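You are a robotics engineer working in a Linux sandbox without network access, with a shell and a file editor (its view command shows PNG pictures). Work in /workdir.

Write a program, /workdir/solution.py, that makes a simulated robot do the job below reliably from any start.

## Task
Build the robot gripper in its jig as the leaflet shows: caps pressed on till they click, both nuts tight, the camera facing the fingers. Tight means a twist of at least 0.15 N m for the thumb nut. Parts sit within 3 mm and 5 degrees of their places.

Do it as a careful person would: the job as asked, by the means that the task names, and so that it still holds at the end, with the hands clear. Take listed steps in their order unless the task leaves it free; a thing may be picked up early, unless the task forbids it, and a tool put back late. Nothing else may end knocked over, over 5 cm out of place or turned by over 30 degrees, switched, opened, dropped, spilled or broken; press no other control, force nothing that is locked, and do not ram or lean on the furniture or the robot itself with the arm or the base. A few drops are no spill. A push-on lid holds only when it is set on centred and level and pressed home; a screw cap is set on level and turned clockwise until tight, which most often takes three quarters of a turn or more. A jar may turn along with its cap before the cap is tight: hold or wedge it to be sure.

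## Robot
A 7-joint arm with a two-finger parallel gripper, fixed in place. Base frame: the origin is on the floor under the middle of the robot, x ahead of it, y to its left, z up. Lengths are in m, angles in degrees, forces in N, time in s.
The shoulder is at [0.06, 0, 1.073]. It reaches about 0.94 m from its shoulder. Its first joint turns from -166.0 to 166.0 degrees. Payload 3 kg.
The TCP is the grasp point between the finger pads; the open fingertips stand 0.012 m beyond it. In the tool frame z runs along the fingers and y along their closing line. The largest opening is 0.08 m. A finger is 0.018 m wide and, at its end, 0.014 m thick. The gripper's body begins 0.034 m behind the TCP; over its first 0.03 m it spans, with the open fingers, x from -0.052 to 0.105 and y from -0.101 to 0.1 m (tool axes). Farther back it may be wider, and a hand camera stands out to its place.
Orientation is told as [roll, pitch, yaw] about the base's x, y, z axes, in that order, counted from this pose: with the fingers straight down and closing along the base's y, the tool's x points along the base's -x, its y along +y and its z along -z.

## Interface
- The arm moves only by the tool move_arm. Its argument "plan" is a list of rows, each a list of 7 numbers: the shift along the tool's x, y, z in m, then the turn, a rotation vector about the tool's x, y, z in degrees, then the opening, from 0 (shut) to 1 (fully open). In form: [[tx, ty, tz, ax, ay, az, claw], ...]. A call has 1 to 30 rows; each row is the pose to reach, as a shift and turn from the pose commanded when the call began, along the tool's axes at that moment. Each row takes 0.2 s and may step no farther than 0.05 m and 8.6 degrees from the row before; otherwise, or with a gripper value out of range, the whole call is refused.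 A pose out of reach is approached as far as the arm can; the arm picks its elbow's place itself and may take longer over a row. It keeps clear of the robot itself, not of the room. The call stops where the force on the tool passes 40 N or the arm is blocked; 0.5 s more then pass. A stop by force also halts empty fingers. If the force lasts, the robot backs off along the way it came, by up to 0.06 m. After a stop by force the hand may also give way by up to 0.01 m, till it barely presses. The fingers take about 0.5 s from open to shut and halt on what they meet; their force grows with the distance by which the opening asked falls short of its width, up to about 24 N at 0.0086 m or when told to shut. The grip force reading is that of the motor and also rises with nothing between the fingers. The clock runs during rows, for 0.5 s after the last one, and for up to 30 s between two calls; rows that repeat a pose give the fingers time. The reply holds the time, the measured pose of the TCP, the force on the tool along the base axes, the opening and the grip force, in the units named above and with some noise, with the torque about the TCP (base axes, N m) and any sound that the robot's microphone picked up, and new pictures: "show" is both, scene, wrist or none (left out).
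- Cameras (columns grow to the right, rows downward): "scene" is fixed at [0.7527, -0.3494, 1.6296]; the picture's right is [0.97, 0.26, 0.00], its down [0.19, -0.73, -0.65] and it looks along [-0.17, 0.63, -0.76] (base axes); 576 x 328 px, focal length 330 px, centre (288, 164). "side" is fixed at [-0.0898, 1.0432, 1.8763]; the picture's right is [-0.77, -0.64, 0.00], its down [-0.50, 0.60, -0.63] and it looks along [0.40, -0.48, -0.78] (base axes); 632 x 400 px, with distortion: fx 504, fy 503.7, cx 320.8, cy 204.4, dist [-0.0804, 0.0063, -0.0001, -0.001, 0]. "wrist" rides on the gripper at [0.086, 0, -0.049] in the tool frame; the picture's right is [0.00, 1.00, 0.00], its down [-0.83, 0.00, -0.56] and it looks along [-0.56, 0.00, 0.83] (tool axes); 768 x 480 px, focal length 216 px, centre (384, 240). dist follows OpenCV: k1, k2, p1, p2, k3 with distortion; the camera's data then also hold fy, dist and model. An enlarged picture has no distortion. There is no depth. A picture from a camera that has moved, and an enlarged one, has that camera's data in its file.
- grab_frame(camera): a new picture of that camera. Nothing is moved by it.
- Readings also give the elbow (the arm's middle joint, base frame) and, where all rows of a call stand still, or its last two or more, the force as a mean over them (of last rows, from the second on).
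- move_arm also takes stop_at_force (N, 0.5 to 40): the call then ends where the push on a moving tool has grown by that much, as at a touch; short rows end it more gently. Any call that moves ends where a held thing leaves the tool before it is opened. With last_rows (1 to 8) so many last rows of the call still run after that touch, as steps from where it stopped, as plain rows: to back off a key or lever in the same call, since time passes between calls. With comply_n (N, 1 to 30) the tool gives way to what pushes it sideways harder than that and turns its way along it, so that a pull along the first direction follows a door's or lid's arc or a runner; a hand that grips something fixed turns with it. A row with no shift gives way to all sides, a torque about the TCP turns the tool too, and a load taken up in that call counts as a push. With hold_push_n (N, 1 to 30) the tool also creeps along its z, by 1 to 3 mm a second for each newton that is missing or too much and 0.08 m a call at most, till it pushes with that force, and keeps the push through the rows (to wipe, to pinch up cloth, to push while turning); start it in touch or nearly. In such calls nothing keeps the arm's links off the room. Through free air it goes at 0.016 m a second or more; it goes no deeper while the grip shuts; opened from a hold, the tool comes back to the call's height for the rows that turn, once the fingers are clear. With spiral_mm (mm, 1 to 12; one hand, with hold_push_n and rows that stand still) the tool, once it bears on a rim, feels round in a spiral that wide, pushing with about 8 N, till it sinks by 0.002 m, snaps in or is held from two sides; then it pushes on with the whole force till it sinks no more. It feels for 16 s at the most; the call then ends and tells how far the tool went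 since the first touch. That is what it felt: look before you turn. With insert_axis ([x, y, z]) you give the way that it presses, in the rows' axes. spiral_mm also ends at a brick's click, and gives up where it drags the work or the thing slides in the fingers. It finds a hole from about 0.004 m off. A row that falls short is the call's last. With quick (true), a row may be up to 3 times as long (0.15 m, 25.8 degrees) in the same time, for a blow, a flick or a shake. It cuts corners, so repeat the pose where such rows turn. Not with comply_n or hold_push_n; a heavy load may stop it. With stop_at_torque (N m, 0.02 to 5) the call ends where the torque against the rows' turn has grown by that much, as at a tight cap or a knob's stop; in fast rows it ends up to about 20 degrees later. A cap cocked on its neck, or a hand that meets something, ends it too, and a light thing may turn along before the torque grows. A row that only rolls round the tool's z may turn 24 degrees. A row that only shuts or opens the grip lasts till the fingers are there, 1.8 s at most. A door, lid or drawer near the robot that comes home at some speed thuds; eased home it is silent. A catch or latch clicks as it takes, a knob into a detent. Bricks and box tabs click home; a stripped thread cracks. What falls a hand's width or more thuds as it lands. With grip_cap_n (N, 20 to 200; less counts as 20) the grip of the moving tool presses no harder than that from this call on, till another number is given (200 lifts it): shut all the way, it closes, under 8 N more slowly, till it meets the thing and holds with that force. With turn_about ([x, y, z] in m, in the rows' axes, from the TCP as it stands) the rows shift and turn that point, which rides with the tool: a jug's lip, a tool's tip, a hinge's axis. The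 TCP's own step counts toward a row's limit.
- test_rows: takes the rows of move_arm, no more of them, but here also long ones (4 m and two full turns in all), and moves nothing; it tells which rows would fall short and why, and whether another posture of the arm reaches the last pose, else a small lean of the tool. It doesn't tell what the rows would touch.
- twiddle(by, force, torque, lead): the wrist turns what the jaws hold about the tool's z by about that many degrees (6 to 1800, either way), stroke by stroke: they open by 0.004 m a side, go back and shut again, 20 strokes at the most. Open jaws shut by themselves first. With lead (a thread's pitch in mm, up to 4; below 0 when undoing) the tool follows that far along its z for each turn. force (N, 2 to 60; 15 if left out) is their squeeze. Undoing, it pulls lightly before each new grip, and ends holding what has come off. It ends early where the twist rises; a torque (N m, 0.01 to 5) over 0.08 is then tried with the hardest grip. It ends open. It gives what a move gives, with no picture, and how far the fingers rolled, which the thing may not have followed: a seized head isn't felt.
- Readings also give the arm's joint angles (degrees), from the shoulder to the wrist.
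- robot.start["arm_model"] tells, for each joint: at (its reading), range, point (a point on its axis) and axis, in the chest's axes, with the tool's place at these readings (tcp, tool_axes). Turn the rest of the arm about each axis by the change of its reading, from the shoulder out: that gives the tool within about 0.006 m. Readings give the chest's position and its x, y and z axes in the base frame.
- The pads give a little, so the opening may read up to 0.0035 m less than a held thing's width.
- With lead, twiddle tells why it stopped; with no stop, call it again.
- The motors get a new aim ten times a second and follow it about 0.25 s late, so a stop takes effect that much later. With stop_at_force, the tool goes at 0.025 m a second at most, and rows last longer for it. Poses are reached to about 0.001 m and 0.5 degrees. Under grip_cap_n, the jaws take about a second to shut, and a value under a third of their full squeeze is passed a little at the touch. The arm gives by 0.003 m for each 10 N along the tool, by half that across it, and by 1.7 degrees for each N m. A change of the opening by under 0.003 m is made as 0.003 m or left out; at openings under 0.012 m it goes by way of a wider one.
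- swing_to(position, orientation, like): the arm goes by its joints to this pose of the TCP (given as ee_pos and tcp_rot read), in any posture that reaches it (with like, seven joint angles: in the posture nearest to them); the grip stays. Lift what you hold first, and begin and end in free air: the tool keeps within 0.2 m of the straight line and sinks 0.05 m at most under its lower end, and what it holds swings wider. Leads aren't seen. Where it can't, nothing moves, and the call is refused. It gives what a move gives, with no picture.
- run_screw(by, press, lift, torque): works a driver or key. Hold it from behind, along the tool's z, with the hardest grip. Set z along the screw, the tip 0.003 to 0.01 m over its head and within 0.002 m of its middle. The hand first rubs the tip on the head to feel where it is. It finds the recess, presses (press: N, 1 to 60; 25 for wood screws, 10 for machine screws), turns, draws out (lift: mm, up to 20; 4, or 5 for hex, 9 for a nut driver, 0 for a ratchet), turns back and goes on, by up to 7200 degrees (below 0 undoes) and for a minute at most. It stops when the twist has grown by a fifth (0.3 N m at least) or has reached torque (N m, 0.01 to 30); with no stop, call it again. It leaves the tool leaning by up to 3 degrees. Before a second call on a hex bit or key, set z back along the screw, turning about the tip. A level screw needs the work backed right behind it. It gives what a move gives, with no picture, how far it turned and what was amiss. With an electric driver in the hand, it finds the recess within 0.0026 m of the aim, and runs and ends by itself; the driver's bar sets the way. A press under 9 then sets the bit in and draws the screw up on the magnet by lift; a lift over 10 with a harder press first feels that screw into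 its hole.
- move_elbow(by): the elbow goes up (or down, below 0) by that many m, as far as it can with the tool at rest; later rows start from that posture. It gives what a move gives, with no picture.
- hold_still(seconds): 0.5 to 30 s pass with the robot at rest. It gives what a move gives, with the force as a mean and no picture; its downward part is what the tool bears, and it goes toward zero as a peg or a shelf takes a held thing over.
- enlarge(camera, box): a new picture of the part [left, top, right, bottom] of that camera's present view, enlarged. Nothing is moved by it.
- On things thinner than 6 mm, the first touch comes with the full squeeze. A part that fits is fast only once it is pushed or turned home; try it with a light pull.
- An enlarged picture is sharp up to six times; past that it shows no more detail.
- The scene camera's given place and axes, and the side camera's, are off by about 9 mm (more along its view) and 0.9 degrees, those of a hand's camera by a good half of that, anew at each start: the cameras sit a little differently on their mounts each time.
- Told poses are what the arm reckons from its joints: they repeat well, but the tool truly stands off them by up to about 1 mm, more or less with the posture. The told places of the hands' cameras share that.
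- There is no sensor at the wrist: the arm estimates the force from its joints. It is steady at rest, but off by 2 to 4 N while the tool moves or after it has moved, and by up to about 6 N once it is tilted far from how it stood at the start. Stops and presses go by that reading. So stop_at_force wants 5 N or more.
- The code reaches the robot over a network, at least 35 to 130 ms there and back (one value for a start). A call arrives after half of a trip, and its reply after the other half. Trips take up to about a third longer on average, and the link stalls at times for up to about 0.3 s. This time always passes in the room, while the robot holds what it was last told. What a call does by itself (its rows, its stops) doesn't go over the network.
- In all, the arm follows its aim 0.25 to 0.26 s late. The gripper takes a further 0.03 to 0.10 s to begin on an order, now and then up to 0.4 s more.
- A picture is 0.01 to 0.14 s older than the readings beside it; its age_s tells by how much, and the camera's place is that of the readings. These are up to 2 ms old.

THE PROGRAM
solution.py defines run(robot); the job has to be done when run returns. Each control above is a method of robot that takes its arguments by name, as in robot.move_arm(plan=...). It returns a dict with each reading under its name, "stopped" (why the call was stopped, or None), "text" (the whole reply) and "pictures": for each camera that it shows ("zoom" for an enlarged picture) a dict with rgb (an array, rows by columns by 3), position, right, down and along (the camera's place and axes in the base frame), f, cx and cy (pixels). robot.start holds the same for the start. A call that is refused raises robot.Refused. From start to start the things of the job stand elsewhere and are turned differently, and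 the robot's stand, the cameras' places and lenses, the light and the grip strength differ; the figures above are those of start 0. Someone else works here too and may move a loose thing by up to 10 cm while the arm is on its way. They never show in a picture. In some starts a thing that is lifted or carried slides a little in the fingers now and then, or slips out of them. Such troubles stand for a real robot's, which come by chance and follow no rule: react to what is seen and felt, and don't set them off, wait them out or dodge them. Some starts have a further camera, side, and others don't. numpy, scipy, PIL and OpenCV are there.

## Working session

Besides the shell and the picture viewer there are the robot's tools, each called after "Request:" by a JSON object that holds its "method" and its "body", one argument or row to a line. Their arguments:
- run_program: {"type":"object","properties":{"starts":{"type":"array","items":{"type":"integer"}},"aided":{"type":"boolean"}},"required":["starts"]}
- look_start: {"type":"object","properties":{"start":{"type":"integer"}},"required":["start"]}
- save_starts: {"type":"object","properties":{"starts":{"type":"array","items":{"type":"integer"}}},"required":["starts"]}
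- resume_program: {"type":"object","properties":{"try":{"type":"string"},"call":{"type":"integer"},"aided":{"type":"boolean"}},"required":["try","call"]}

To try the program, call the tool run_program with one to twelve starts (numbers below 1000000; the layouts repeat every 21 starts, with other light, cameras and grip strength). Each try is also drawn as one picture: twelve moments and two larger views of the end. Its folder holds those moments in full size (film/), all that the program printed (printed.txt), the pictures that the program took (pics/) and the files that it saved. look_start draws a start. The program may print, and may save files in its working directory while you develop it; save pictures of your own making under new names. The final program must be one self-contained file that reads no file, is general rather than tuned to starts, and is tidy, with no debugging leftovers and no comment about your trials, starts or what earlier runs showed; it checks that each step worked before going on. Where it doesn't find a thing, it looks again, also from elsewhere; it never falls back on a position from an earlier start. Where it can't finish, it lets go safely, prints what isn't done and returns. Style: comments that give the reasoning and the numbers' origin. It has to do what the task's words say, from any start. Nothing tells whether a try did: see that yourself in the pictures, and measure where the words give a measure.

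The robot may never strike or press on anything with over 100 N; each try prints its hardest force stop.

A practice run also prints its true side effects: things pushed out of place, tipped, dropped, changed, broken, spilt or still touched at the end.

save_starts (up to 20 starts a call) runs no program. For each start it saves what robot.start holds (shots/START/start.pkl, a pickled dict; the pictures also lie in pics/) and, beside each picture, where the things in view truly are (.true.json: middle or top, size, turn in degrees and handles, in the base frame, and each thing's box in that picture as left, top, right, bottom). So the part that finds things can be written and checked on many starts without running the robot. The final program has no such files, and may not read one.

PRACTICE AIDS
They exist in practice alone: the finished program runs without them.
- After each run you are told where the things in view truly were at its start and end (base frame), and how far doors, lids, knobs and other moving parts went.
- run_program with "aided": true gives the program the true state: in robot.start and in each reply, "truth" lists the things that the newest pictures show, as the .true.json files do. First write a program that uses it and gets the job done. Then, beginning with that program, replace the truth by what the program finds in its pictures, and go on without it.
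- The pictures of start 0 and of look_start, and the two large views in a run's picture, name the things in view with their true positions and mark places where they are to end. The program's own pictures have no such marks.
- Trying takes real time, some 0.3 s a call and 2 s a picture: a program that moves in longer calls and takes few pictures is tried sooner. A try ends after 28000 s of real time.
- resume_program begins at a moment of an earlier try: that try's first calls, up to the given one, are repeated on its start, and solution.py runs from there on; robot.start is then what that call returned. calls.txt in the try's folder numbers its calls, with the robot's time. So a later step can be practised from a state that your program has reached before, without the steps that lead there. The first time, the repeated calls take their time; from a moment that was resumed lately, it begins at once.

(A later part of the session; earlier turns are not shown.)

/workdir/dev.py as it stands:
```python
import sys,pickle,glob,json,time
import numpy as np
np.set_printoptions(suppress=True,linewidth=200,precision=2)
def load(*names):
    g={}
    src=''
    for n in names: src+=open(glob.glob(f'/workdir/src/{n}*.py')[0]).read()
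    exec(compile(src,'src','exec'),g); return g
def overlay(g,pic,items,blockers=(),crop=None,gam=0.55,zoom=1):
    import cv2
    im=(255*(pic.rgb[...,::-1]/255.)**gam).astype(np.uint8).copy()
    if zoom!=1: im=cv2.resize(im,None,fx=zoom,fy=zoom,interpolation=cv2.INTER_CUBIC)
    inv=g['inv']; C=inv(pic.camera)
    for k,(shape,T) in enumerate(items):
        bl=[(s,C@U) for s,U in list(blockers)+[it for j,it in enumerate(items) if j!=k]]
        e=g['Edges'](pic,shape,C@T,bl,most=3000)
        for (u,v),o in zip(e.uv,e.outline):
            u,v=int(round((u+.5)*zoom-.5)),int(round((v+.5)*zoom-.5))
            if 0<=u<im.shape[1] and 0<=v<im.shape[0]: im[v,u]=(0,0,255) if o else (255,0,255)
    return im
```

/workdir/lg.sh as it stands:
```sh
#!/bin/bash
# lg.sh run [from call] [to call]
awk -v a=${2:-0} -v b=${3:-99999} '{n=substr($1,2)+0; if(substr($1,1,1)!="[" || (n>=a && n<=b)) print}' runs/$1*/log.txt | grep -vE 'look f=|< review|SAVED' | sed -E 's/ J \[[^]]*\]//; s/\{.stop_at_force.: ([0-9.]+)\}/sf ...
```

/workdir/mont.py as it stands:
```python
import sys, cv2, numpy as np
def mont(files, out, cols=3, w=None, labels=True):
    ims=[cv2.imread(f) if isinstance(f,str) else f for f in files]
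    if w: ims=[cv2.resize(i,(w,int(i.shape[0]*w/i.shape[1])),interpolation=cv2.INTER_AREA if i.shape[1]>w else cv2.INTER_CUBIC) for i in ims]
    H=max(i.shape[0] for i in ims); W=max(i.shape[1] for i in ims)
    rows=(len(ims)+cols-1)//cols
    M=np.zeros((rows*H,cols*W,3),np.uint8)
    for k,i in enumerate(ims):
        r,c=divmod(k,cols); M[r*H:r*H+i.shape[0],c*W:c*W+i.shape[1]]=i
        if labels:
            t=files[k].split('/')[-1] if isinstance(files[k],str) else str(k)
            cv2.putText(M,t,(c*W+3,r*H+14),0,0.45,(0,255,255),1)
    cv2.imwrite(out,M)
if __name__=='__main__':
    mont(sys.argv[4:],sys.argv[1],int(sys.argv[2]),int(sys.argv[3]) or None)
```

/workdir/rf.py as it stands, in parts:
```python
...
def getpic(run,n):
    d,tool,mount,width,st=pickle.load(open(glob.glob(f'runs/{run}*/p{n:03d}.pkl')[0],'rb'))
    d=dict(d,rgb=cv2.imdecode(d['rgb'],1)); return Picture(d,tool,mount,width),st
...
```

```bash
cd /workdir && grep -n "def pad_shape" -A12 src/20_shapes.py; W=260 ./lg.sh 030_start9 364 376 | cut -c1-260; cat src/60_plan.py | sed -n 1,110p; ls runs/030_start9 | grep -E '^o(36|37)'
```

```text
87:def pad_shape():
88-    """The origin is under the middle of the T-foot; the ribbed red face looks along -x."""
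89-    foot = np.r_[box(-2.45, 2.45, -9, 9, 2, 18), box(-1.6, 1.6, -7.8, 7.8, 0, 20)]
90-    ribs = [("red", box(-13.65, -13.2, y - 1.05, y + 1.05, 1, 19)) for y in np.linspace(-12.5, 12.5, 6)]
91-    return Shape([("red", box(-13.2, -6.9, -15.7, 15.7, 0.5, 19.5)), ("black", box(-6.9, -2.45, -4.05, 4.05, 0, 20)),
92-                  ("black", foot)] + ribs)
93-
94-
95-def cap_shape():
96-    return Shape([("black", np.r_[rod(0, 0, 7.97, 0, 10.8), level(ring(0, 0, 7.65), 11.55),
97-                                  level(ring(0, 0, 6.9), 11.9)])], bore(0, 0, 4.3, 0))
98-
99-
[364 1026] < find_pose pad -> (0.94, [165.3 107.1 12.2 30.2 90. ])
[364 1026] fit sup 1.00 share 0.92 n 1393 x [ -1.04 0.91 -2.64 -17.98 4.34 -10.73 0. 0. 0. 0. 0. 0. 0. 0. 0. ] err [0.05 0.05 0.06 0.34 0.29 0.24]
[364 1026] fit sup 1.00 share 0.92 n 1392 x [ 0.76 0.12 -1.79 -2.5 -3.3 0.98 0. 0. 0. 0. 0. 0. 0. 0. 0. ] err [0.05 0.05 0.06 0.34 0.29 0.23]
[364 1026] fit sup 1.00 share 0.92 n 1383 x [-1.12 -0.08 -0.51 -3.11 4.18 22.92 0. 0. 0. 0. 0. 0. 0. 0. 0. ] err [0.05 0.05 0.06 0.34 0.3 0.23]
[364 1026] < inspect pad [158.8 93.3 8. ] -> pad 1.00 [165.3 107.1 12.2 30.2 90. ]
[364 1026] < search pad [109.2 178.9 56.9] -> pad 1.00 [165.3 107.1 12.2 30.2 90. ]
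[364 1026] < recover -> pad 1.00 [165.3 107.1 12.2 30.2 90. ]
[364 1026] < next_part left pad -> pad 1.00 [165.3 107.1 12.2 30.2 90. ]
[364 1026] > pick pad 1.00 [165.3 107.1 12.2 30.2 90. ]
[365 1031] mv 21 t788 [695.6 100.1 827.8] [ 0.3 -15. 72.5] F [-0.9 -0.9 -0.1] w27.9 g0 
[366 1032] < refit pad 1.00 [165.3 107.1 12.2 30.2 90. ] . . -> pad 1.00 [ 164.8 107.9 11.8 -113. 90.4]
[366 1032] fit sup 0.88 share 0.81 n 432 x [ 0.24 0.93 -0.44 0.19 -0.78 -0.15] err [0.09 0.21 0.19 0.23 0.25 0.25]
[366 1032] < confirm pad 1.00 [165.3 107.1 12.2 30.2 90. ] -> pad 1.00 [ 164.8 107.9 11.8 -113. 90.4]
[367 1034] mv 10 t791 [700.7 119.1 776. ] [ -0.9 -14.9 72.4] F [-1.1 -1.7 -0.3] w27.9 g0 
[368 1035] mv 9 sf6 t794 [701.7 119.6 755.1] [ -0.5 -14.6 72.3] F [-0.9 0.1 -0.7] w27.9 g0 
[369 1036] < refit pad 1.00 [ 164.8 107.9 11.8 -113. 90.4] . . -> pad 1.00 [164.8 107.5 12.4 106.1 89.8]
[369 1036] fit sup 0.87 share 0.90 n 471 x [-0.32 -0.32 0.69 -0.42 0.7 0.14] err [0.07 0.18 0.05 0.22 0.17 0.3 ]
[370 1037] mv 1 t795 [701.6 119.5 755.1] [ -0.5 -14.6 72.8] F [-0.6 -0.2 -0.5] w17.1 g31 
[370 1037] OFF [ 0.17 0.42 -0.59] width 17.1
[370 1037] < close_on pad 1.00 [164.8 107.5 12.4 106.1 89.8] grasp(hold (0, 0, 13) w18 tool [ 8.2 -0. 13.3 -0. ] lean 76 open 28.0 cost 14.7 turn None) -> True
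[370 1037] < pick pad 1.00 [165.3 107.1 12.2 30.2 90. ] -> True
[370 1037] > put_down
[370 1037] < resting_place pad -> ([181.1 102.9 12.5 85.1 70. ], 28.00, 0.00)
[371 1042] mv 17 t799 [706.6 111.2 774.5] [ 0.3 5.4 39.9] F [-1.3 -1.9 -0.3] w17.1 g30 
[372 1045] HELD pad (0, 0, 13) [ 0. 0. -0. 0. 0. 0.]
[372 1045] < look_at_held -> None
[372 1045] fit sup 0.39 share 0.57 n 400 x [10.83 -0.32 -6.52 -1.27 24.13 0.02] err [0.25 0.07 0.17 0.3 0.27 0.47]
[373 1049] mv 12 sf6 t803 [705.9 111.7 758.7] [-0.1 5.6 39.9] F [-0.5 -1.3 0.2] w17.1 g30 
[374 1049] mv 1 t804 [705.9 111.7 758.7] [-0.1 5.6 39.9] F [-0.6 -1.4 0.3] w28.1 g0 
[375 1051] mv 6 sf15 t806 [705.9 111.8 774.9] [-0.1 5.6 39.9] F [-0.3 -1.8 -1.1] w28.1 g0 
[375 1051] > search pad [180. 90. 6.]
[376 1053] mv 16 t810 [704.4 108.2 975.7] [ 0.2 8. 39.6] F [-1.1 -1.2 -0.7] w79.9 g0 
# ---------------------------------------------------------------- planning holds and ways

class Relief:
    """The height of whatever stands on the bench, grown sideways by margin, in cells of half a millimetre."""

    def __init__(self, jig, things, margin=0.0):
        self.jig, self.to_cells = jig, np.diag([2.0, 2, 1, 1]) @ pose(*(100 - BENCH.min(0))) @ inv(jig)
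        self.heights = np.zeros((2 * (np.ptp(BENCH, axis=0) + 200)).astype(int)[::-1], np.float32)
        self.heights[:max(0, round(2 * (95 - margin)))] = -200          # before the table's edge there is air
        solids = [apply(self.to_cells @ T, solid) for shape, T in things for solid in shape.solids]
        for solid in sorted(solids, key=lambda solid: solid[:, 2].max()):
            outline, top = cv2.convexHull((16 * solid[:, :2]).astype(np.int32)), float(solid[:, 2].max())
            cv2.fillConvexPoly(self.heights, outline, top, shift=4)
            if margin:
                cv2.polylines(self.heights, [outline], True, top, round(4 * margin), shift=4)

    def depths(self, T, points):
        """How deep each of these points, at pose T, is under the relief."""
        cells = apply(self.to_cells @ T, points)
        index = np.clip(np.rint(cells[..., :2]).astype(int), 0, np.array(self.heights.shape[::-1]) - 1)
        return self.heights[index[..., 1], index[..., 0]] - cells[..., 2]

    def rise(self, T, points):
        """How far these points, at pose T, have to be raised to be clear of everything (below 0: they are)."""
        return float(self.depths(T, points).max())

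    def route(self, start, end, radius):
        """Points of the ground plan over which a load of this radius can be carried low.

        Should it slip, it then falls only a little way and on the open table, not into the jig or over the edge.
        """
        heights = np.maximum(self.heights[::20, ::20], 0)
        index = np.arange(heights.size).reshape(heights.shape)
        plan = 10.0 * np.argwhere(index >= 0)[:, ::-1] + BENCH.min(0) - 100
        spots = apply(self.jig, level(plan, 0))
        lift = np.maximum(swell(heights, radius / 10), swell(heights, 9) - 46)      # the body is 46 mm over the tips
        on_jig = ((plan > PLATE.min(0) - 20) & (plan < PLATE.max(0) + 20)).all(1)
        beyond = np.maximum(BENCH[0, 1] + 50 - plan[:, 1], np.linalg.norm(spots[:, :2] - SHOULDER[:2], axis=1) - 740)
        cost = 1 + lift.ravel() / 15 + 6 * on_jig + np.maximum(beyond, 0) / 4
        a, b = (np.concatenate([part.ravel() for part in parts]) for parts in (
            (index[:-1], index[:, :-1], index[:-1, :-1], index[:-1, 1:]),
            (index[1:], index[:, 1:], index[1:, 1:], index[1:, :-1])))
        graph = coo_matrix(((cost[a] + cost[b]) * np.linalg.norm(plan[a] - plan[b], axis=1), (a, b)), (cost.size,) * 2)
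        first, last = (np.linalg.norm(spots[:, :2] - point[:2], axis=1).argmin() for point in (start, end))
        onward, path = csgraph.dijkstra(graph, False, last, True)[1], [first]
        while path[-1] != last:
            path.append(onward[path[-1]])
        return [spots[path[k:k + 5], :2].mean(0) for k in range(len(path) - 4)]


def skin(x0, x1, y0, y1, z, spacing, filled=True):
    """Points on a level rectangle, or only on its rim."""
    axes = [np.linspace(a, b, math.ceil((b - a) / spacing) + 1) for a, b in ((x0, x1), (y0, y1))]
    grid = np.stack(np.meshgrid(*axes), -1).reshape(-1, 2)
    return level(grid if filled else grid[np.isin(grid[:, 0], (x0, x1)) | np.isin(grid[:, 1], (y0, y1))], z)


@functools.lru_cache(maxsize=256)
def hand_points(narrowest, widest, margin):
    """Points of what the hand sweeps between two openings, in the tool's axes, grown sideways by margin.

    Felt against the jig's posts, a finger is 14.7 mm thick over its last 15 mm and then swells by 0.57 mm a mm.
    """
    points = []
    for height in (0, 3, 7, 11, 15, 18, 21, 24, 27, 30, 34, 38):
        half, thick = 8.8 + 0.04 * height + margin, 14.7 + 0.57 * max(height - 15, 0) + margin
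        finger = skin(-half, half, narrowest / 2, widest / 2 + thick, TIP + 0.7 - height, 2.5, height == 0)
        points += [finger, finger * (1, -1, 1)]
    m = 2 + margin
    points += [skin(-22 - m, 22 + m, -102 - m, 102 + m, -32, 3.3),             # body
               skin(-33 - m, 33 + m, -104 - m, 104 + m, -43, 4, False),
               skin(-55 - m, 105 + m, -104 - m, 104 + m, -75, 12, False),
               skin(-52 - m, -20, -22 - m, 22 + m, -38, 4),                    # cable box
               skin(20, 68, -16 - m, 16 + m, -46, 4), skin(66 - m, 105 + m, -16 - m, 16 + m, -31, 4)]      # camera
    points += [level(ring(0, 0, 65 + m), z) for z in (-110, -150, -200)]       # wrist
    return np.concatenate(points)


def overreach(T):
    """By how much a pose lies beyond the arm's reach, with 10 mm kept in hand.

    The arm's links span 0.719 m to the wrist, which is 0.207 m behind the TCP and 0.088 m to the side.
    """
    flange = T[:3, 3] - 207 * T[:3, 2] - SHOULDER
    along = flange @ T[:3, 2]
    return math.hypot(along, math.sqrt(max(flange @ flange - along ** 2, 0)) - 88) - 709


def in_reach(T):
    return overreach(T) < 0 and -98 < unpack(T)[5] < 188     # the last joint ends at about -105 and 195 degrees


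def drawn_in(T):
    """The pose T, moved toward the shoulder if it is out of reach."""
    for _ in range(3):
        T = shifted(T, *-max(overreach(T), 0) * heading(azimuth(T[:3, 3])))
    return T


def way(relief, start, end, points, clearance, via=None):
    """Poses from start to end: straight up, across with this clearance under these points of the tool, and down.

    Over the points `via` it follows the relief closely; a straight way doesn't go down and up again.
    """
    path = [start] + between(start, end, clearance / 3, 2.5, via or ())
    if len(path) < 4:                        # hardly a move: the relief's own margin covers it
        return between(start, end, clearance / 2) + [end] * 2
    along = np.r_[0, np.cumsum([max(np.linalg.norm(b[:2, 3] - a[:2, 3]), 4) for a, b in zip(path, path[1:])])]
    for _ in range(3):                       # what is drawn in to be within reach may then need another height
        need = np.array([T[2, 3] + relief.rise(T, points) + clearance for T in path])
o364_find_pose.jpg
o366_refit.jpg
o369_refit.jpg
o372_look_at_held.jpg
```

```bash
cd /workdir && python -c "
import cv2
from mont import mont
mont([cv2.imread('runs/030_start9/'+n) for n in ('o364_find_pose.jpg','o366_refit.jpg','o369_refit.jpg','o372_look_at_held.jpg')],'v/a.png',2,None)"
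```

```text
(no output)
```

View /workdir/v/a.png

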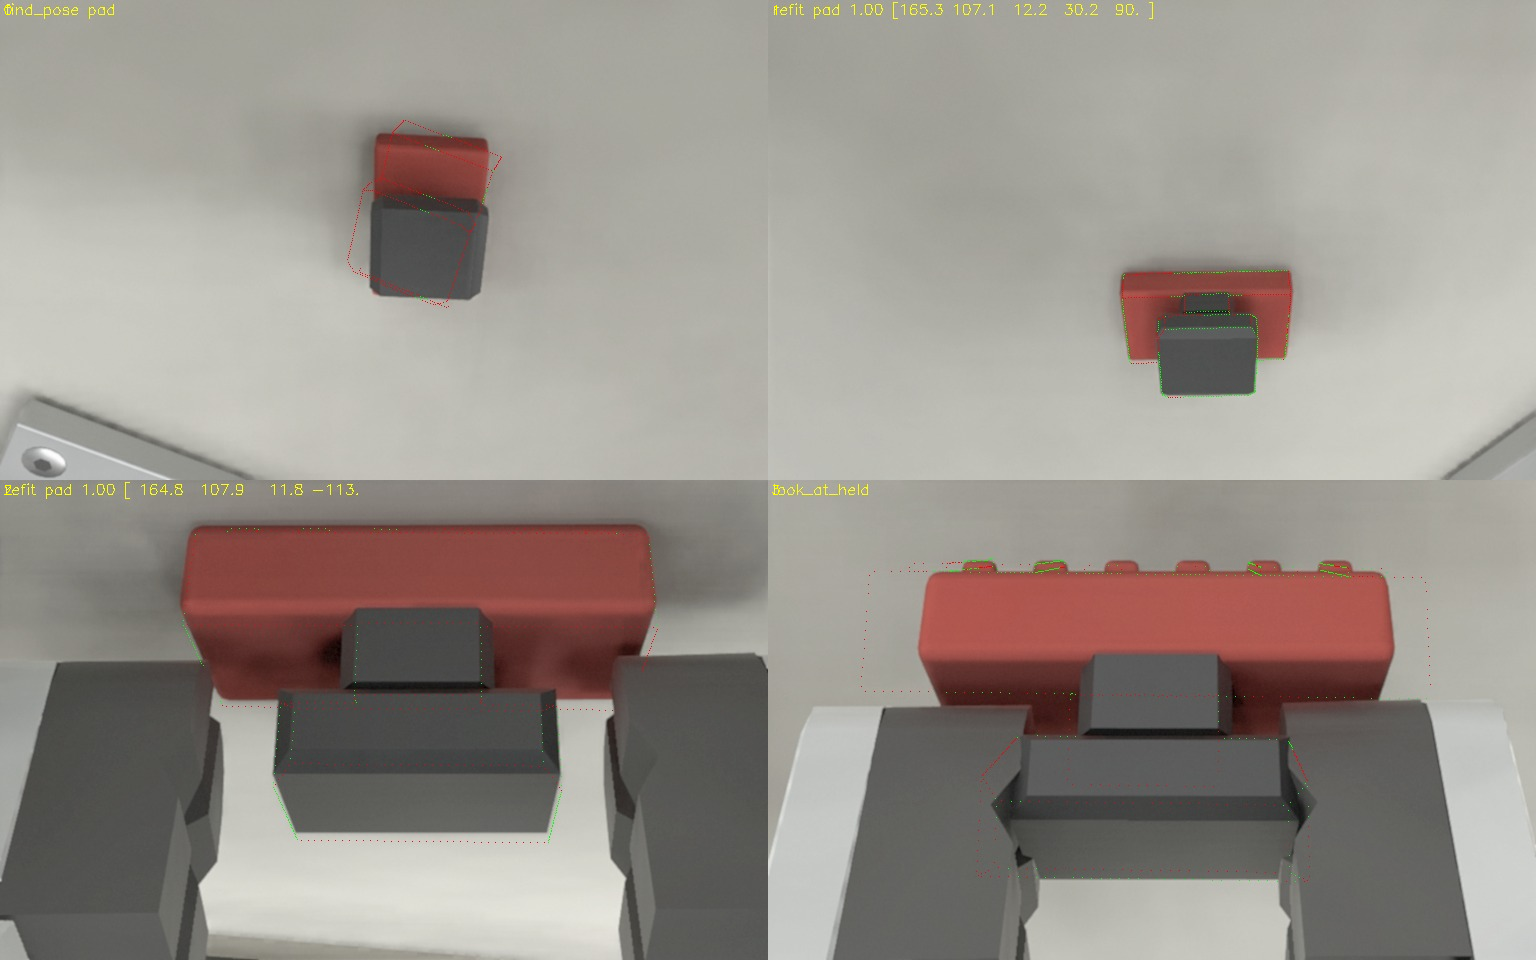

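```bash
cd /workdir && W=250 ./lg.sh 030_start8 30 | cut -c1-250 | head -90; ls runs/030_start8 | grep -E '^o'
```

```text
[30 114] mv 14 t67 [ 607.3 -498.4 1075.5] [ 0. 7.7 -0.1] F [-0.2 0.2 -0.6] w79.9 g0 
[32 122] loose blue finger 0.85 [-447. -43.2 0. -92.7 0. ]; frame 0.67 [-182.5 -8.2 0. -135.4 0. ]; camera 0.81 [-331.1 58. 0. -154.3 0. ]; blue gear link 0.72 [-415.1 96.6 0. -170.9 0. ]; servo 0.84 [-303. -145.8 0. -29. 0. ]; guide link 0.67 [ 71. 
[32 122] > do frame
[32 123] > pick guide link 0.67 [ 71. 165. 0. -172.7 0. ]
[33 127] mv 18 t76 [ 761.3 -162.4 832.9] [-0.3 8. -3.2] F [-0.9 -1.3 -1.3] w22.3 g0 
[34 130] < refit guide link 0.67 [ 71. 165. 0. -172.7 0. ] . . -> guide link 1.00 [ 71.4 166.1 -0.2 -172.9 0. ]
[34 130] fit sup 0.97 share 0.98 n 410 x [ 0.08 0.03 -0.21 0. 0. -0. ] err [0.05 0.04 0.13 0. 0. 0.07]
[34 130] fit sup 0.96 share 0.97 n 401 x [ 1.08 -0.34 -0.22 0. 0. -0.12] err [0.06 0.04 0.13 0. 0. 0.07]
[34 130] < confirm guide link 0.67 [ 71. 165. 0. -172.7 0. ] -> guide link 1.00 [ 71.4 166.1 -0.2 -172.9 0. ]
[35 132] mv 10 t79 [ 751.3 -161.3 785. ] [ 0.4 8.1 -2.6] F [-0.6 -0.1 0.4] w19.4 g0 
[36 134] mv 10 sf6 t82 [ 751. -161.3 758.9] [-0.3 8.1 -3.2] F [-1.1 0.6 2.6] w19.4 g0 
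[37 135] < refit guide link 1.00 [ 71.4 166.1 -0.2 -172.9 0. ] . . -> guide link 1.00 [ 71.5 166.6 -0.3 -172.7 0. ]
[37 135] fit sup 0.97 share 0.96 n 242 x [ 0.48 -0.15 -0.06 0. 0. 0.14] err [0.2 0.05 0.18 0. 0. 0.13]
[38 136] mv 1 t83 [ 751.1 -161.3 758.9] [-0.3 8.1 -3.2] F [-1.1 0.6 2.6] w13.0 g40 
[38 136] OFF [-0.83 0.14 -0.03] width 13.0
[38 136] < close_on guide link 1.00 [ 71.5 166.6 -0.3 -172.7 0. ] grasp(hold (0, 0, 15) w14 tool [ -0. -0.2 24.1 -100. ] lean 8 open 20.0 cost 2.5 turn None) -> True
[38 136] < pick guide link 0.67 [ 71. 165. 0. -172.7 0. ] -> True
[38 136] > put_down
[38 137] < resting_place guide link -> ([-205.1 145.5 0. 10.1 0. ], 24.00, 0.00)
[39 144] mv 22 t89 [755.4 -22.7 860.7] [ 0. -0.3 86.1] F [-0.7 -0.5 -1.4] w13.0 g40 
[40 149] mv 18 t93 [731.4 114.8 775.1] [ 0.1 7.7 -179.9] F [ 0.1 0.8 -0.5] w13.0 g40 
[41 150] HELD guide link (0, 0, 15) [ 0.1 -0.04 -0.07 -0.39 -0.23 -0.55]
[41 150] < look_at_held -> .
[41 150] fit sup 1.00 share 0.95 n 361 x [ 0.1 -0.04 -0.07 -0.39 -0.23 -0.55] err [0.16 0.07 0.11 0.16 0.22 0.24]
[42 154] mv 13 sf6 t96 [732. 115.2 758.8] [ -0.5 8.4 179.6] F [-0.2 0.9 1.2] w13.0 g40 
[43 156] mv 1 t98 [731.9 115.1 758.1] [ -0.5 8.4 179.6] F [ 0.1 0.4 -0.3] w19.8 g0 
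[44 157] mv 7 sf15 t100 [732.2 115.6 781.1] [ -0.5 8.4 179.6] F [ 0.5 -0.2 -2.7] w19.8 g0 
[44 157] < put_down -> None
[44 158] < next_part frame -> frame 0.67 [-182.5 -8.2 0. -135.4 0. ]
[44 158] > pick frame 0.67 [-182.5 -8.2 0. -135.4 0. ]
[45 162] mv 22 t106 [636.6 89.2 847.4] [-1.9 -2.8 35. ] F [ 0.5 1.7 -0.7] w47.9 g0 
[46 165] mv 18 t110 [575.5 70.8 845.6] [ -0.1 0.1 -58.6] F [-0.8 0.9 -0.8] w47.9 g0 
[47 167] < refit frame 0.67 [-182.5 -8.2 0. -135.4 0. ] . . -> frame 1.00 [-181.8 -6.6 0.1 -135.5 0. ]
[47 167] fit sup 0.86 share 0.83 n 583 x [ 1.61 -0.71 0.07 0. 0. -0.04] err [0.04 0.03 0.08 0. 0. 0.04]
[47 167] < confirm frame 0.67 [-182.5 -8.2 0. -135.4 0. ] -> frame 1.00 [-181.8 -6.6 0.1 -135.5 0. ]
[48 169] mv 9 t113 [576.4 70.5 811.1] [ -0.1 0.1 -58.6] F [-0.4 -0.3 -0.4] w47.9 g0 
[49 171] mv 15 sf6 t116 [577.1 70.9 770.8] [ -0.1 0.1 -59.1] F [0.1 1.5 0.8] w47.9 g0 
[50 173] < refit frame 1.00 [-181.8 -6.6 0.1 -135.5 0. ] . . -> frame 1.00 [-181.6 -6.4 -0.1 -135.5 0. ]
[50 173] fit sup 0.88 share 0.82 n 576 x [ 0.24 -0.23 -0.14 0. 0. -0. ] err [0.03 0.02 0.04 0. 0. 0.04]
[51 175] mv 1 t118 [577.1 70.9 770.8] [ -0.1 0.1 -59.1] F [0.8 1.1 0.7] w40.7 g40 
[51 175] OFF [-0.45 -0.38 0.09] width 40.7
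[51 175] < close_on frame 1.00 [-181.6 -6.4 -0.1 -135.5 0. ] grasp(hold (-14, 17, 32) w40 tool [-14. 17. 35.8 166.8] lean 0 open 48.0 cost 4.6 turn 0) -> True
[51 175] < pick frame 0.67 [-182.5 -8.2 0. -135.4 0. ] -> True
[51 175] > insert frame
[52 182] mv 22 t123 [604.5 -64.6 847.7] [-0.3 -0.1 67. ] F [ 0.2 2. -1. ] w0.0 g27 STOP stopped in row 22: the held thing left the tool 
[52 182] < insert LOST
[52 182] > recover
[53 184] mv 10 t126 [604.6 -64.5 927.3] [-0.3 -0.1 67. ] F [ 0.3 1.2 -1.8] w0.0 g27 
[53 184] > search frame [-16.5 -12.5 90.3]
[54 186] mv 14 t130 [573.4 -73.3 975. ] [ 0.1 8. 22. ] F [ 1.5 2.1 -1. ] w79.9 g0 
[55 187] > inspect frame [-32. -30.1 28. ]
[56 190] mv 20 t134 [554.4 -57.5 848.1] [ -0.1 0. -71.7] F [0.1 1. 0. ] w79.9 g0 
[58 195] mv 22 t140 [555.5 -56.7 848.1] [-0.2 0. 38.6] F [ 0.5 1.5 -0.6] w79.9 g0 
[60 198] mv 21 t145 [555.3 -57.8 848. ] [ -0.2 0. 148.1] F [ 0.3 1.3 -0.5] w79.9 g0 
[61 202] < find_pose frame -> (0.35, [-19.6 -11.4 -29.1 15.1 4.3])
[61 202] fit sup 0.25 share 0.24 n 500 x [ 0.22 0.51 -0.96 0.01 -0.23 0.21 0. 0. 0. 0. 0. 0. 0. 0. 0. ] err [0.1 0.1 0.18 0.22 0.24 0.13]
[61 202] fit sup 0.25 share 0.23 n 492 x [ 0.89 0.14 0.6 0.37 -0.94 0.78 0. 0. 0. 0. 0. 0. 0. 0. 0. ] err [0.1 0.1 0.18 0.23 0.23 0.13]
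[61 202] fit sup 0.29 share 0.28 n 337 x [-0.83 0.96 2.01 1.99 1.81 -1.56 0. 0. 0. 0. 0. 0. 0. 0. 0. ] err [0.11 0.1 0.16 0.24 0.23 0.22]
[61 202] < inspect frame [-32. -30.1 28. ] -> None
[62 204] mv 16 t150 [573.6 -73. 974.9] [ 0.1 8. 97.1] F [-1.1 1.3 0.6] w79.9 g0 
[63 206] > inspect frame [-27.3 -26.6 16. ]
[64 209] mv 22 t156 [560.7 -63.7 847.3] [ -0.6 -1.2 -46.1] F [ 0.9 0.9 -1.2] w79.9 g0 
[65 211] mv 8 t158 [558.9 -61.6 836.1] [ -0.4 0. -71.9] F [-0.6 0.4 -0.2] w79.9 g0 
[67 215] mv 22 t163 [558.8 -62.1 835.9] [ 0. -0.3 37.9] F [-2. 1.6 -0.3] w79.9 g0 
[69 220] mv 22 t168 [558.5 -61.9 835.7] [ 0. 0. 147.9] F [-0.4 1.5 0.2] w79.9 g0 
[70 224] < find_pose frame -> (0.28, [ 13. -44. -31.4 -94.2 7.7])
[70 224] fit sup 0.28 share 0.27 n 574 x [ 0.53 0.71 0.6 -0.1 -0.69 0.2 0. 0. 0. 0. 0. 0. 0. 0. 0. ] err [0.1 0.11 0.17 0.21 0.2 0.12]
[70 224] fit sup 0.26 share 0.26 n 553 x [-0.66 -0.47 -0.98 -2.05 1.75 -0.69 0. 0. 0. 0. 0. 0. 0. 0. 0. ] err [0.13 0.13 0.14 0.22 0.21 0.12]
[70 224] fit sup 0.28 share 0.26 n 552 x [ 0.89 0.84 0.25 -0.29 -1.37 -0.2 0. 0. 0. 0. 0. 0. 0. 0. 0. ] err [0.11 0.13 0.18 0.27 0.21 0.11]
[70 224] < inspect frame [-27.3 -26.6 16. ] -> None
[70 224] > inspect frame [ 62.9 200. 8. ]
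[71 228] mv 22 t176 [ 709.7 -122. 884.2] [-0.2 0. -2.6] F [ 1.4 0.5 -1.1] w79.9 g0 
[72 231] mv 16 t180 [ 785.7 -152.5 930.8] [ 0.1 0. -76.7] F [0.1 1.2 0.3] w79.9 g0 
[74 235] mv 22 t185 [ 784.6 -152.9 896.9] [ 0.2 0.2 33.3] F [-0.7 1.1 -0.1] w79.9 g0 
[76 239] mv 22 t190 [ 785.7 -152.8 934.4] [ -0.1 0.2 143. ] F [-0.6 -0.4 0.9] w79.9 g0 
[77 240] mv 2 t191 [ 784.8 -152.6 935.6] [ -0.1 -0.3 143. ] F [ 0.2 0.3 -0.7] w79.9 g0 
[78 245] < find_pose frame -> (0.28, [ 74.7 283.6 84.1 18.3 80.6])
[78 245] fit sup 0.23 share 0.26 n 539 x [ 0.29 -0.67 -0.15 -1.26 -0.87 -0.45 0. 0. 0. 0. 0. 0. 0. 0. 0. ] err [0.11 0.09 0.16 0.16 0.16 0.18]
[78 245] fit sup 0.24 share 0.24 n 491 x [-0. 1.1 -0.54 2.01 0.99 -0.39 0. 0. 0. 0. 0. 0. 0. 0. 0. ] err [0.15 0.11 0.17 0.16 0.2 0.23]
[78 245] fit sup 0.26 share 0.23 n 468 x [ 1.03 -0.6 1.63 -0.83 -2.17 -0.83 0. 0. 0. 0. 0. 0. 0. 0. 0. ] err [0.1 0.17 0.2 0.21 0.15 0.19]
[78 245] < inspect frame [ 62.9 200. 8. ] -> None
[78 245] > inspect frame [-22.6 226.6 44. ]
[79 251] mv 22 t200 [804.3 -93.1 972.5] [ 0. 0.1 -5.5] F [-0.1 -1.3 -1.7] w79.9 g0 
[80 253] mv 14 t203 [811.5 -66.7 967.2] [ 0. 0. -70.] F [-0.3 0. -0.1] w79.9 g0 
[82 259] mv 22 t208 [812.4 -68. 943.2] [ 0. -0.1 40. ] F [0.2 0.4 0.1] w79.9 g0 
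[84 264] mv 22 t213 [811.5 -66.6 956.3] [ 0. 0.2 149.6] F [-0.8 1.8 -0.5] w79.9 g0 
[85 264] mv 1 t214 [811.8 -67.5 954.6] [ 0.3 -0.4 150. ] F [-0.1 0.7 0.2] w79.9 g0 
[86 269] < find_pose frame -> (0.22, [ 13.6 207.6 74. 61.5 153.2])
[86 269] fit sup 0.20 share 0.23 n 452 x [-0. 0.72 -0.2 -0.05 -0.45 1.45 0. 0. 0. 0. 0. 0. 0. 0. 0. ] err [0.09 0.13 0.23 0.19 0.12 0.14]
[86 269] fit sup 0.22 share 0.23 n 443 x [-0.44 -0.73 -0.98 0.14 0.1 -0.89 0. 0. 0. 0. 0. 0. 0. 0. 0. ] err [0.1 0.11 0.19 0.18 0.18 0.12]
o034_refit.jpg
o037_refit.jpg
o041_look_at_held.jpg
o047_refit.jpg
o050_refit.jpg
o061_find_pose.jpg
o070_find_pose.jpg
o078_find_pose.jpg
o086_find_pose.jpg
o095_find_pose.jpg
o102_find_pose.jpg
o122_find_pose.jpg
o129_find_pose.jpg
o136_find_pose.jpg
o158_find_pose.jpg
o165_find_pose.jpg
o174_find_pose.jpg
o194_find_pose.jpg
o201_find_pose.jpg
o208_find_pose.jpg
o228_find_pose.jpg
```

```bash
cd /workdir && python -c "
from rf import *
ims=[]
for n in (57,59,61,55):
    try: p,st=getpic('030_start8',n)
    except Exception as e: print(n,e); continue
    ims.append((255*(p.rgb[...,::-1]/255.)**.7).astype(np.uint8))
mont(ims,'v/a.png',2,None)"; W=250 ./lg.sh 030_start8 86 | grep -aE '\] [<>] ' | cut -c1-200 | head -50
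```

```text
[86 269] < find_pose frame -> (0.22, [ 13.6 207.6 74. 61.5 153.2])
[86 269] < inspect frame [-22.6 226.6 44. ] -> None
[89 278] > inspect frame [-34.9 -32.5 40. ]
[95 293] < find_pose frame -> (0.29, [-20.1 -55.1 -28.5 151.6 4.7])
[95 293] < inspect frame [-34.9 -32.5 40. ] -> None
[95 293] > inspect frame [ 69.8 -44.9 16. ]
[102 314] < find_pose frame -> (0.20, [ 94.8 -24.2 47.6 64.8 118.2])
[102 314] < inspect frame [ 69.8 -44.9 16. ] -> None
[102 314] < search frame [-16.5 -12.5 90.3] -> None
[102 314] > search frame
[115 337] > inspect frame [-32.1 2.9 40. ]
[122 354] < find_pose frame -> (0.26, [-10.5 -33.1 45.6 -13.5 172. ])
[122 354] < inspect frame [-32.1 2.9 40. ] -> None
[122 354] > inspect frame [-23.5 -33. 16. ]
[129 373] < find_pose frame -> (0.23, [-16.2 -29.1 -34. 88.5 9.6])
[129 373] < inspect frame [-23.5 -33. 16. ] -> None
[129 373] > inspect frame [-10.7 4.7 16. ]
[136 394] < find_pose frame -> (0.20, [-34.4 -53.7 -24.7 137.7 10.6])
[136 394] < inspect frame [-10.7 4.7 16. ] -> None
[149 416] > inspect frame [418.1 308.9 8. ]
[158 436] < find_pose frame -> (0.27, [402. 288.5 4.6 12.3 172.4])
[158 436] < inspect frame [418.1 308.9 8. ] -> None
[158 436] > inspect frame [-36.6 -24.6 40. ]
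[165 455] < find_pose frame -> (0.30, [-17.6 -17.6 32.9 165.3 156.3])
[165 455] < inspect frame [-36.6 -24.6 40. ] -> None
[165 455] > inspect frame [146.3 296.1 8. ]
[174 479] < find_pose frame -> (0.21, [111.7 291.6 58.4 14.3 168.4])
[174 479] < inspect frame [146.3 296.1 8. ] -> None
[187 505] > inspect frame [-32.3 -12.4 24. ]
[194 521] < find_pose frame -> (0.24, [-38.1 5.5 -29.5 22.3 10.9])
[194 521] < inspect frame [-32.3 -12.4 24. ] -> None
[194 521] > inspect frame [-305. -151.2 8. ]
[201 540] < find_pose frame -> (0.14, [-299.2 -143.5 28.8 -176.6 166. ])
[201 540] < inspect frame [-305. -151.2 8. ] -> None
[201 540] > inspect frame [-9.2 9.8 16. ]
[208 560] < find_pose frame -> (0.22, [-27.2 -1.3 -28.6 -33.3 2.1])
[208 560] < inspect frame [-9.2 9.8 16. ] -> None
[208 560] < search frame -> None
[208 560] < recover -> None
[208 560] > search frame
[221 582] > inspect frame [-43.2 1.9 40. ]
[228 597] < find_pose frame -> (0.66, [-31.9 -11.6 39.8 140.1 179.9])
[228 597] < inspect frame [-43.2 1.9 40. ] -> frame 1.00 [-31.9 -11.6 39.8 140.1 179.9]
[228 597] < search frame -> frame 1.00 [-31.9 -11.6 39.8 140.1 179.9]
[228 599] < drag_plan frame -> None
[228 599] > withdraw
[229 603] < withdraw -> None
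```

View /workdir/v/a.png

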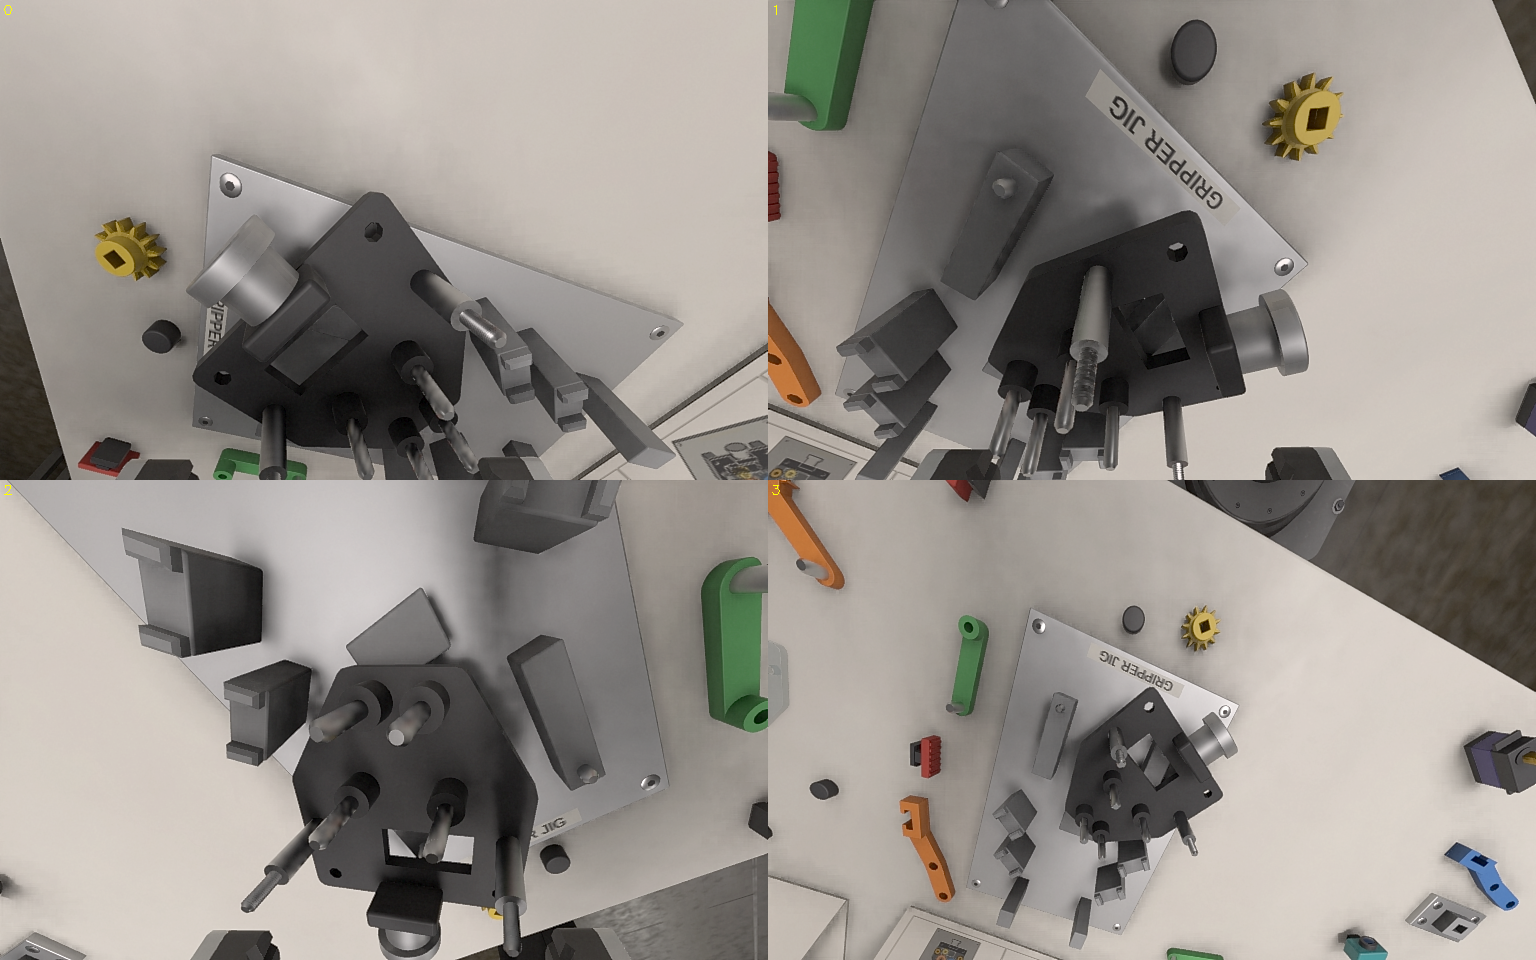

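```bash
cd /workdir && for d in runs/027_* runs/030_*; do n=$(basename $d); echo "== $n $(tail -1 $d/printed.txt)"; W=150 ./lg.sh $n | grep -aE 'left the tool|< recover|> put_down|> drag|check .* False|insert .* False|pick .* False' | sed -E 's/F \[[^]]*\]//' | cut -c1-130 | head -14; done
```

```text
== 027_start0 built 19 calls 457 real 2084 s cpu 71
[38 81] > put_down
[86 185] > put_down
[133 299] mv 22 t267 [403.6 374.7 789.2] [ 0. 0.3 122.9]  w0.0 g18 STOP stopped in row 6: the held thing left the tool 
[142 322] < recover -> blue gear link 1.00 [-114.4 -88.2 -0.4 76.1 0.2]
[248 630] > put_down
[278 723] > put_down
[409 1609] > put_down
== 027_start3 built 19 calls 424 real 2021 s cpu 60
[110 259] < insert left gear link -> False
[110 259] > put_down
[189 477] > put_down
[323 930] > put_down
[336 962] mv 22 t700 [736.5 188.6 772.2] [ 0.1 0.6 96.9]  w0.0 g28 STOP stopped in row 10: the held thing left the tool 
[345 987] < recover -> cover 1.00 [388.1 10.5 -0.1 58. 0.1]
== 027_start4 built 19 calls 473 real 2051 s cpu 74
[61 127] < insert servo -> False
[61 127] > put_down
[77 168] < insert servo -> False
[77 168] > put_down
[234 595] > put_down
[287 770] < pick cap 0.93 [361.1 38.9 0. 45. 0. ] -> False
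[329 910] > put_down
[403 1118] > put_down
== 027_start8 built 6 calls 239 real 597 s cpu 64
[59 131] < insert servo -> False
[59 131] > put_down
[75 170] < insert servo -> False
[75 170] > put_down
[77 178] mv 11 t170 [586.9 85.2 793.9] [-0.5 -0.9 30. ]  w5.0 g40 STOP stopped in row 8: the held thing left the tool 
[86 199] < recover -> servo 1.00 [-181. -5.4 -0.4 34.5 0.2]
[119 278] < pick pinion 0.73 [ -33.8 -135.3 0. 103.8 0. ] -> False
[195 473] > put_down
[196 476] mv 22 t419 [ 667.7 -237.3 784.2] [-0.1 0.1 87.1]  w0.0 g30 STOP stopped in row 6: the held thing left the tool 
[205 499] < recover -> orange finger 1.00 [ 107.2 170. -0.6 -175.9 0.4]
[211 512] > put_down
== 030_start1 built 19 calls 513 real 2184 s cpu 82
[32 131] > drag pad 0.68 [ 24.8 181.6 0. 43.8 0. ]
[48 171] < pick pad 0.68 [ 24.8 181.6 0. 43.8 0. ] -> False
[55 188] > put_down
[84 252] mv 22 t184 [269.1 527.3 799.1] [-0.2 -0.3 81.7]  w0.0 g19 STOP stopped in row 13: the held thing left the tool 
[93 274] < recover -> servo 1.00 [-222.5 -50.4 -0.2 44.4 0.1]
[127 352] < pick pinion 0.78 [-119.8 -120.9 0. 77.3 0. ] -> False
[138 379] < insert pinion -> False
[138 379] > put_down
[204 546] > put_down
[236 627] > put_down
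[280 729] > put_down
[294 756] mv 22 t606 [263.9 653.8 765.2] [ 0.1 -0.1 107.3]  w0.0 g18 STOP stopped in row 11: the held thing left the tool 
[303 775] < recover -> blue finger 1.00 [-308.1 46.5 -1.2 -117.6 0.5]
[109 326] > put_down
== 030_start10 built 19 calls 397 real 2018 s cpu 58
[109 326] > put_down
[154 452] > put_down
== 030_start11 built 19 calls 515 real 2186 s cpu 65
[59 193] < insert servo -> False
[59 193] > put_down
[75 233] < insert servo -> False
[75 233] > put_down
[91 268] < insert servo -> False
[91 268] > put_down
[107 307] < insert servo -> False
[107 307] > put_down
[123 345] < insert servo -> False
[123 345] > put_down
[139 383] < insert servo -> False
[139 383] > put_down
[203 529] > put_down
[265 693] > put_down
== 030_start12 built 19 calls 461 real 2125 s cpu 66
[39 142] > put_down
[53 179] > put_down
[86 267] < insert servo -> False
[86 267] > put_down
[103 311] < insert servo -> False
[103 311] > put_down
[219 611] > put_down
[437 2061] > put_down
== 030_start13 built 19 calls 438 real 2077 s cpu 58
[74 234] > put_down
[139 397] > put_down
[205 572] > put_down
[388 1487] > put_down
== 030_start14 built 17 calls 408 real 1563 s cpu 61
[59 197] < insert servo -> False
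[59 197] > put_down
[351 979] mv 22 t725 [553.7 215. 810. ] [ 0. 0.4 52.3]  w0.0 g19 STOP stopped in row 10: the held thing left the tool 
[362 1001] < recover -> nut 1.00 [ 99.6 -53.6 -4.6 46.9 0.6]
== 030_start2 built 19 calls 566 real 2543 s cpu 72
[59 201] < insert servo -> False
[59 201] > put_down
[75 239] < insert servo -> False
[75 239] > put_down
[91 278] < insert servo -> False
[91 278] > put_down
[107 318] < insert servo -> False
[107 318] > put_down
[123 356] < insert servo -> False
[123 356] > put_down
[306 819] > put_down
[355 942] > put_down
[431 1276] < check left pad -> False
[437 1290] > put_down
== 030_start5 built 19 calls 661 real 2529 s cpu 79
[55 183] > put_down
[71 224] < insert servo -> False
[71 224] > put_down
[87 262] < insert servo -> False
[87 262] > put_down
[103 298] < insert servo -> False
[103 298] > put_down
[119 335] < insert servo -> False
[119 335] > put_down
[135 373] < insert servo -> False
[135 373] > put_down
[151 409] < insert servo -> False
[151 409] > put_down
[167 445] < insert servo -> False
== 030_start6 built 19 calls 416 real 1990 s cpu 52
[142 391] > put_down
[222 604] > put_down
[392 1932] > put_down
== 030_start7 built 19 calls 454 real 2153 s cpu 66
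[39 138] > put_down
[122 339] mv 22 t239 [ 10.5 707.1 774.7] [ -0.1 0. 107.9]  w0.0 g32 STOP stopped in row 8: the held thing left the tool 
[131 363] < recover -> blue gear link 1.00 [-468.1 -48.5 0.1 -124.6 0.2]
[139 383] mv 22 t279 [ 78.9 652.6 775. ] [ 0.6 -0.4 85.5]  w0.0 g31 STOP stopped in row 13: the held thing left the tool 
[148 406] < recover -> blue gear link 1.00 [-390.3 -79.6 0. -136.9 0.2]
[156 425] mv 22 t320 [131.1 639.5 774.8] [ 0.4 0.1 75.2]  w0.0 g31 STOP stopped in row 11: the held thing left the tool 
[165 449] < recover -> blue gear link 1.00 [-338.8 -60.4 -0.1 -159.9 0.2]
== 030_start8 built 0 calls 229 real 603 s cpu 74
[38 136] > put_down
[52 182] mv 22 t123 [604.5 -64.6 847.7] [-0.3 -0.1 67. ]  w0.0 g27 STOP stopped in row 22: the held thing left the tool 
[208 560] < recover -> None
== 030_start9 built 14 calls 668 real 1784 s cpu 119
[55 176] > put_down
[175 519] mv 22 t365 [698.1 235.8 808.4] [-0.2 0. 96.4]  w0.0 g24 STOP stopped in row 18: the held thing left the tool 
[184 544] < recover -> orange finger 1.00 [195.6 170.1 -1.7 73.2 0.2]
[241 702] > put_down
[288 828] > put_down
[318 908] > put_down
[355 1006] mv 22 t759 [716.5 221.6 805.5] [ 0.3 0.3 83.4]  w0.0 g17 STOP stopped in row 9: the held thing left the tool 
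[364 1026] < recover -> pad 1.00 [165.3 107.1 12.2 30.2 90. ]
[370 1037] > put_down
[390 1088] > put_down
[410 1135] > put_down
[430 1181] > put_down
[450 1231] > put_down
[470 1278] > put_down
```

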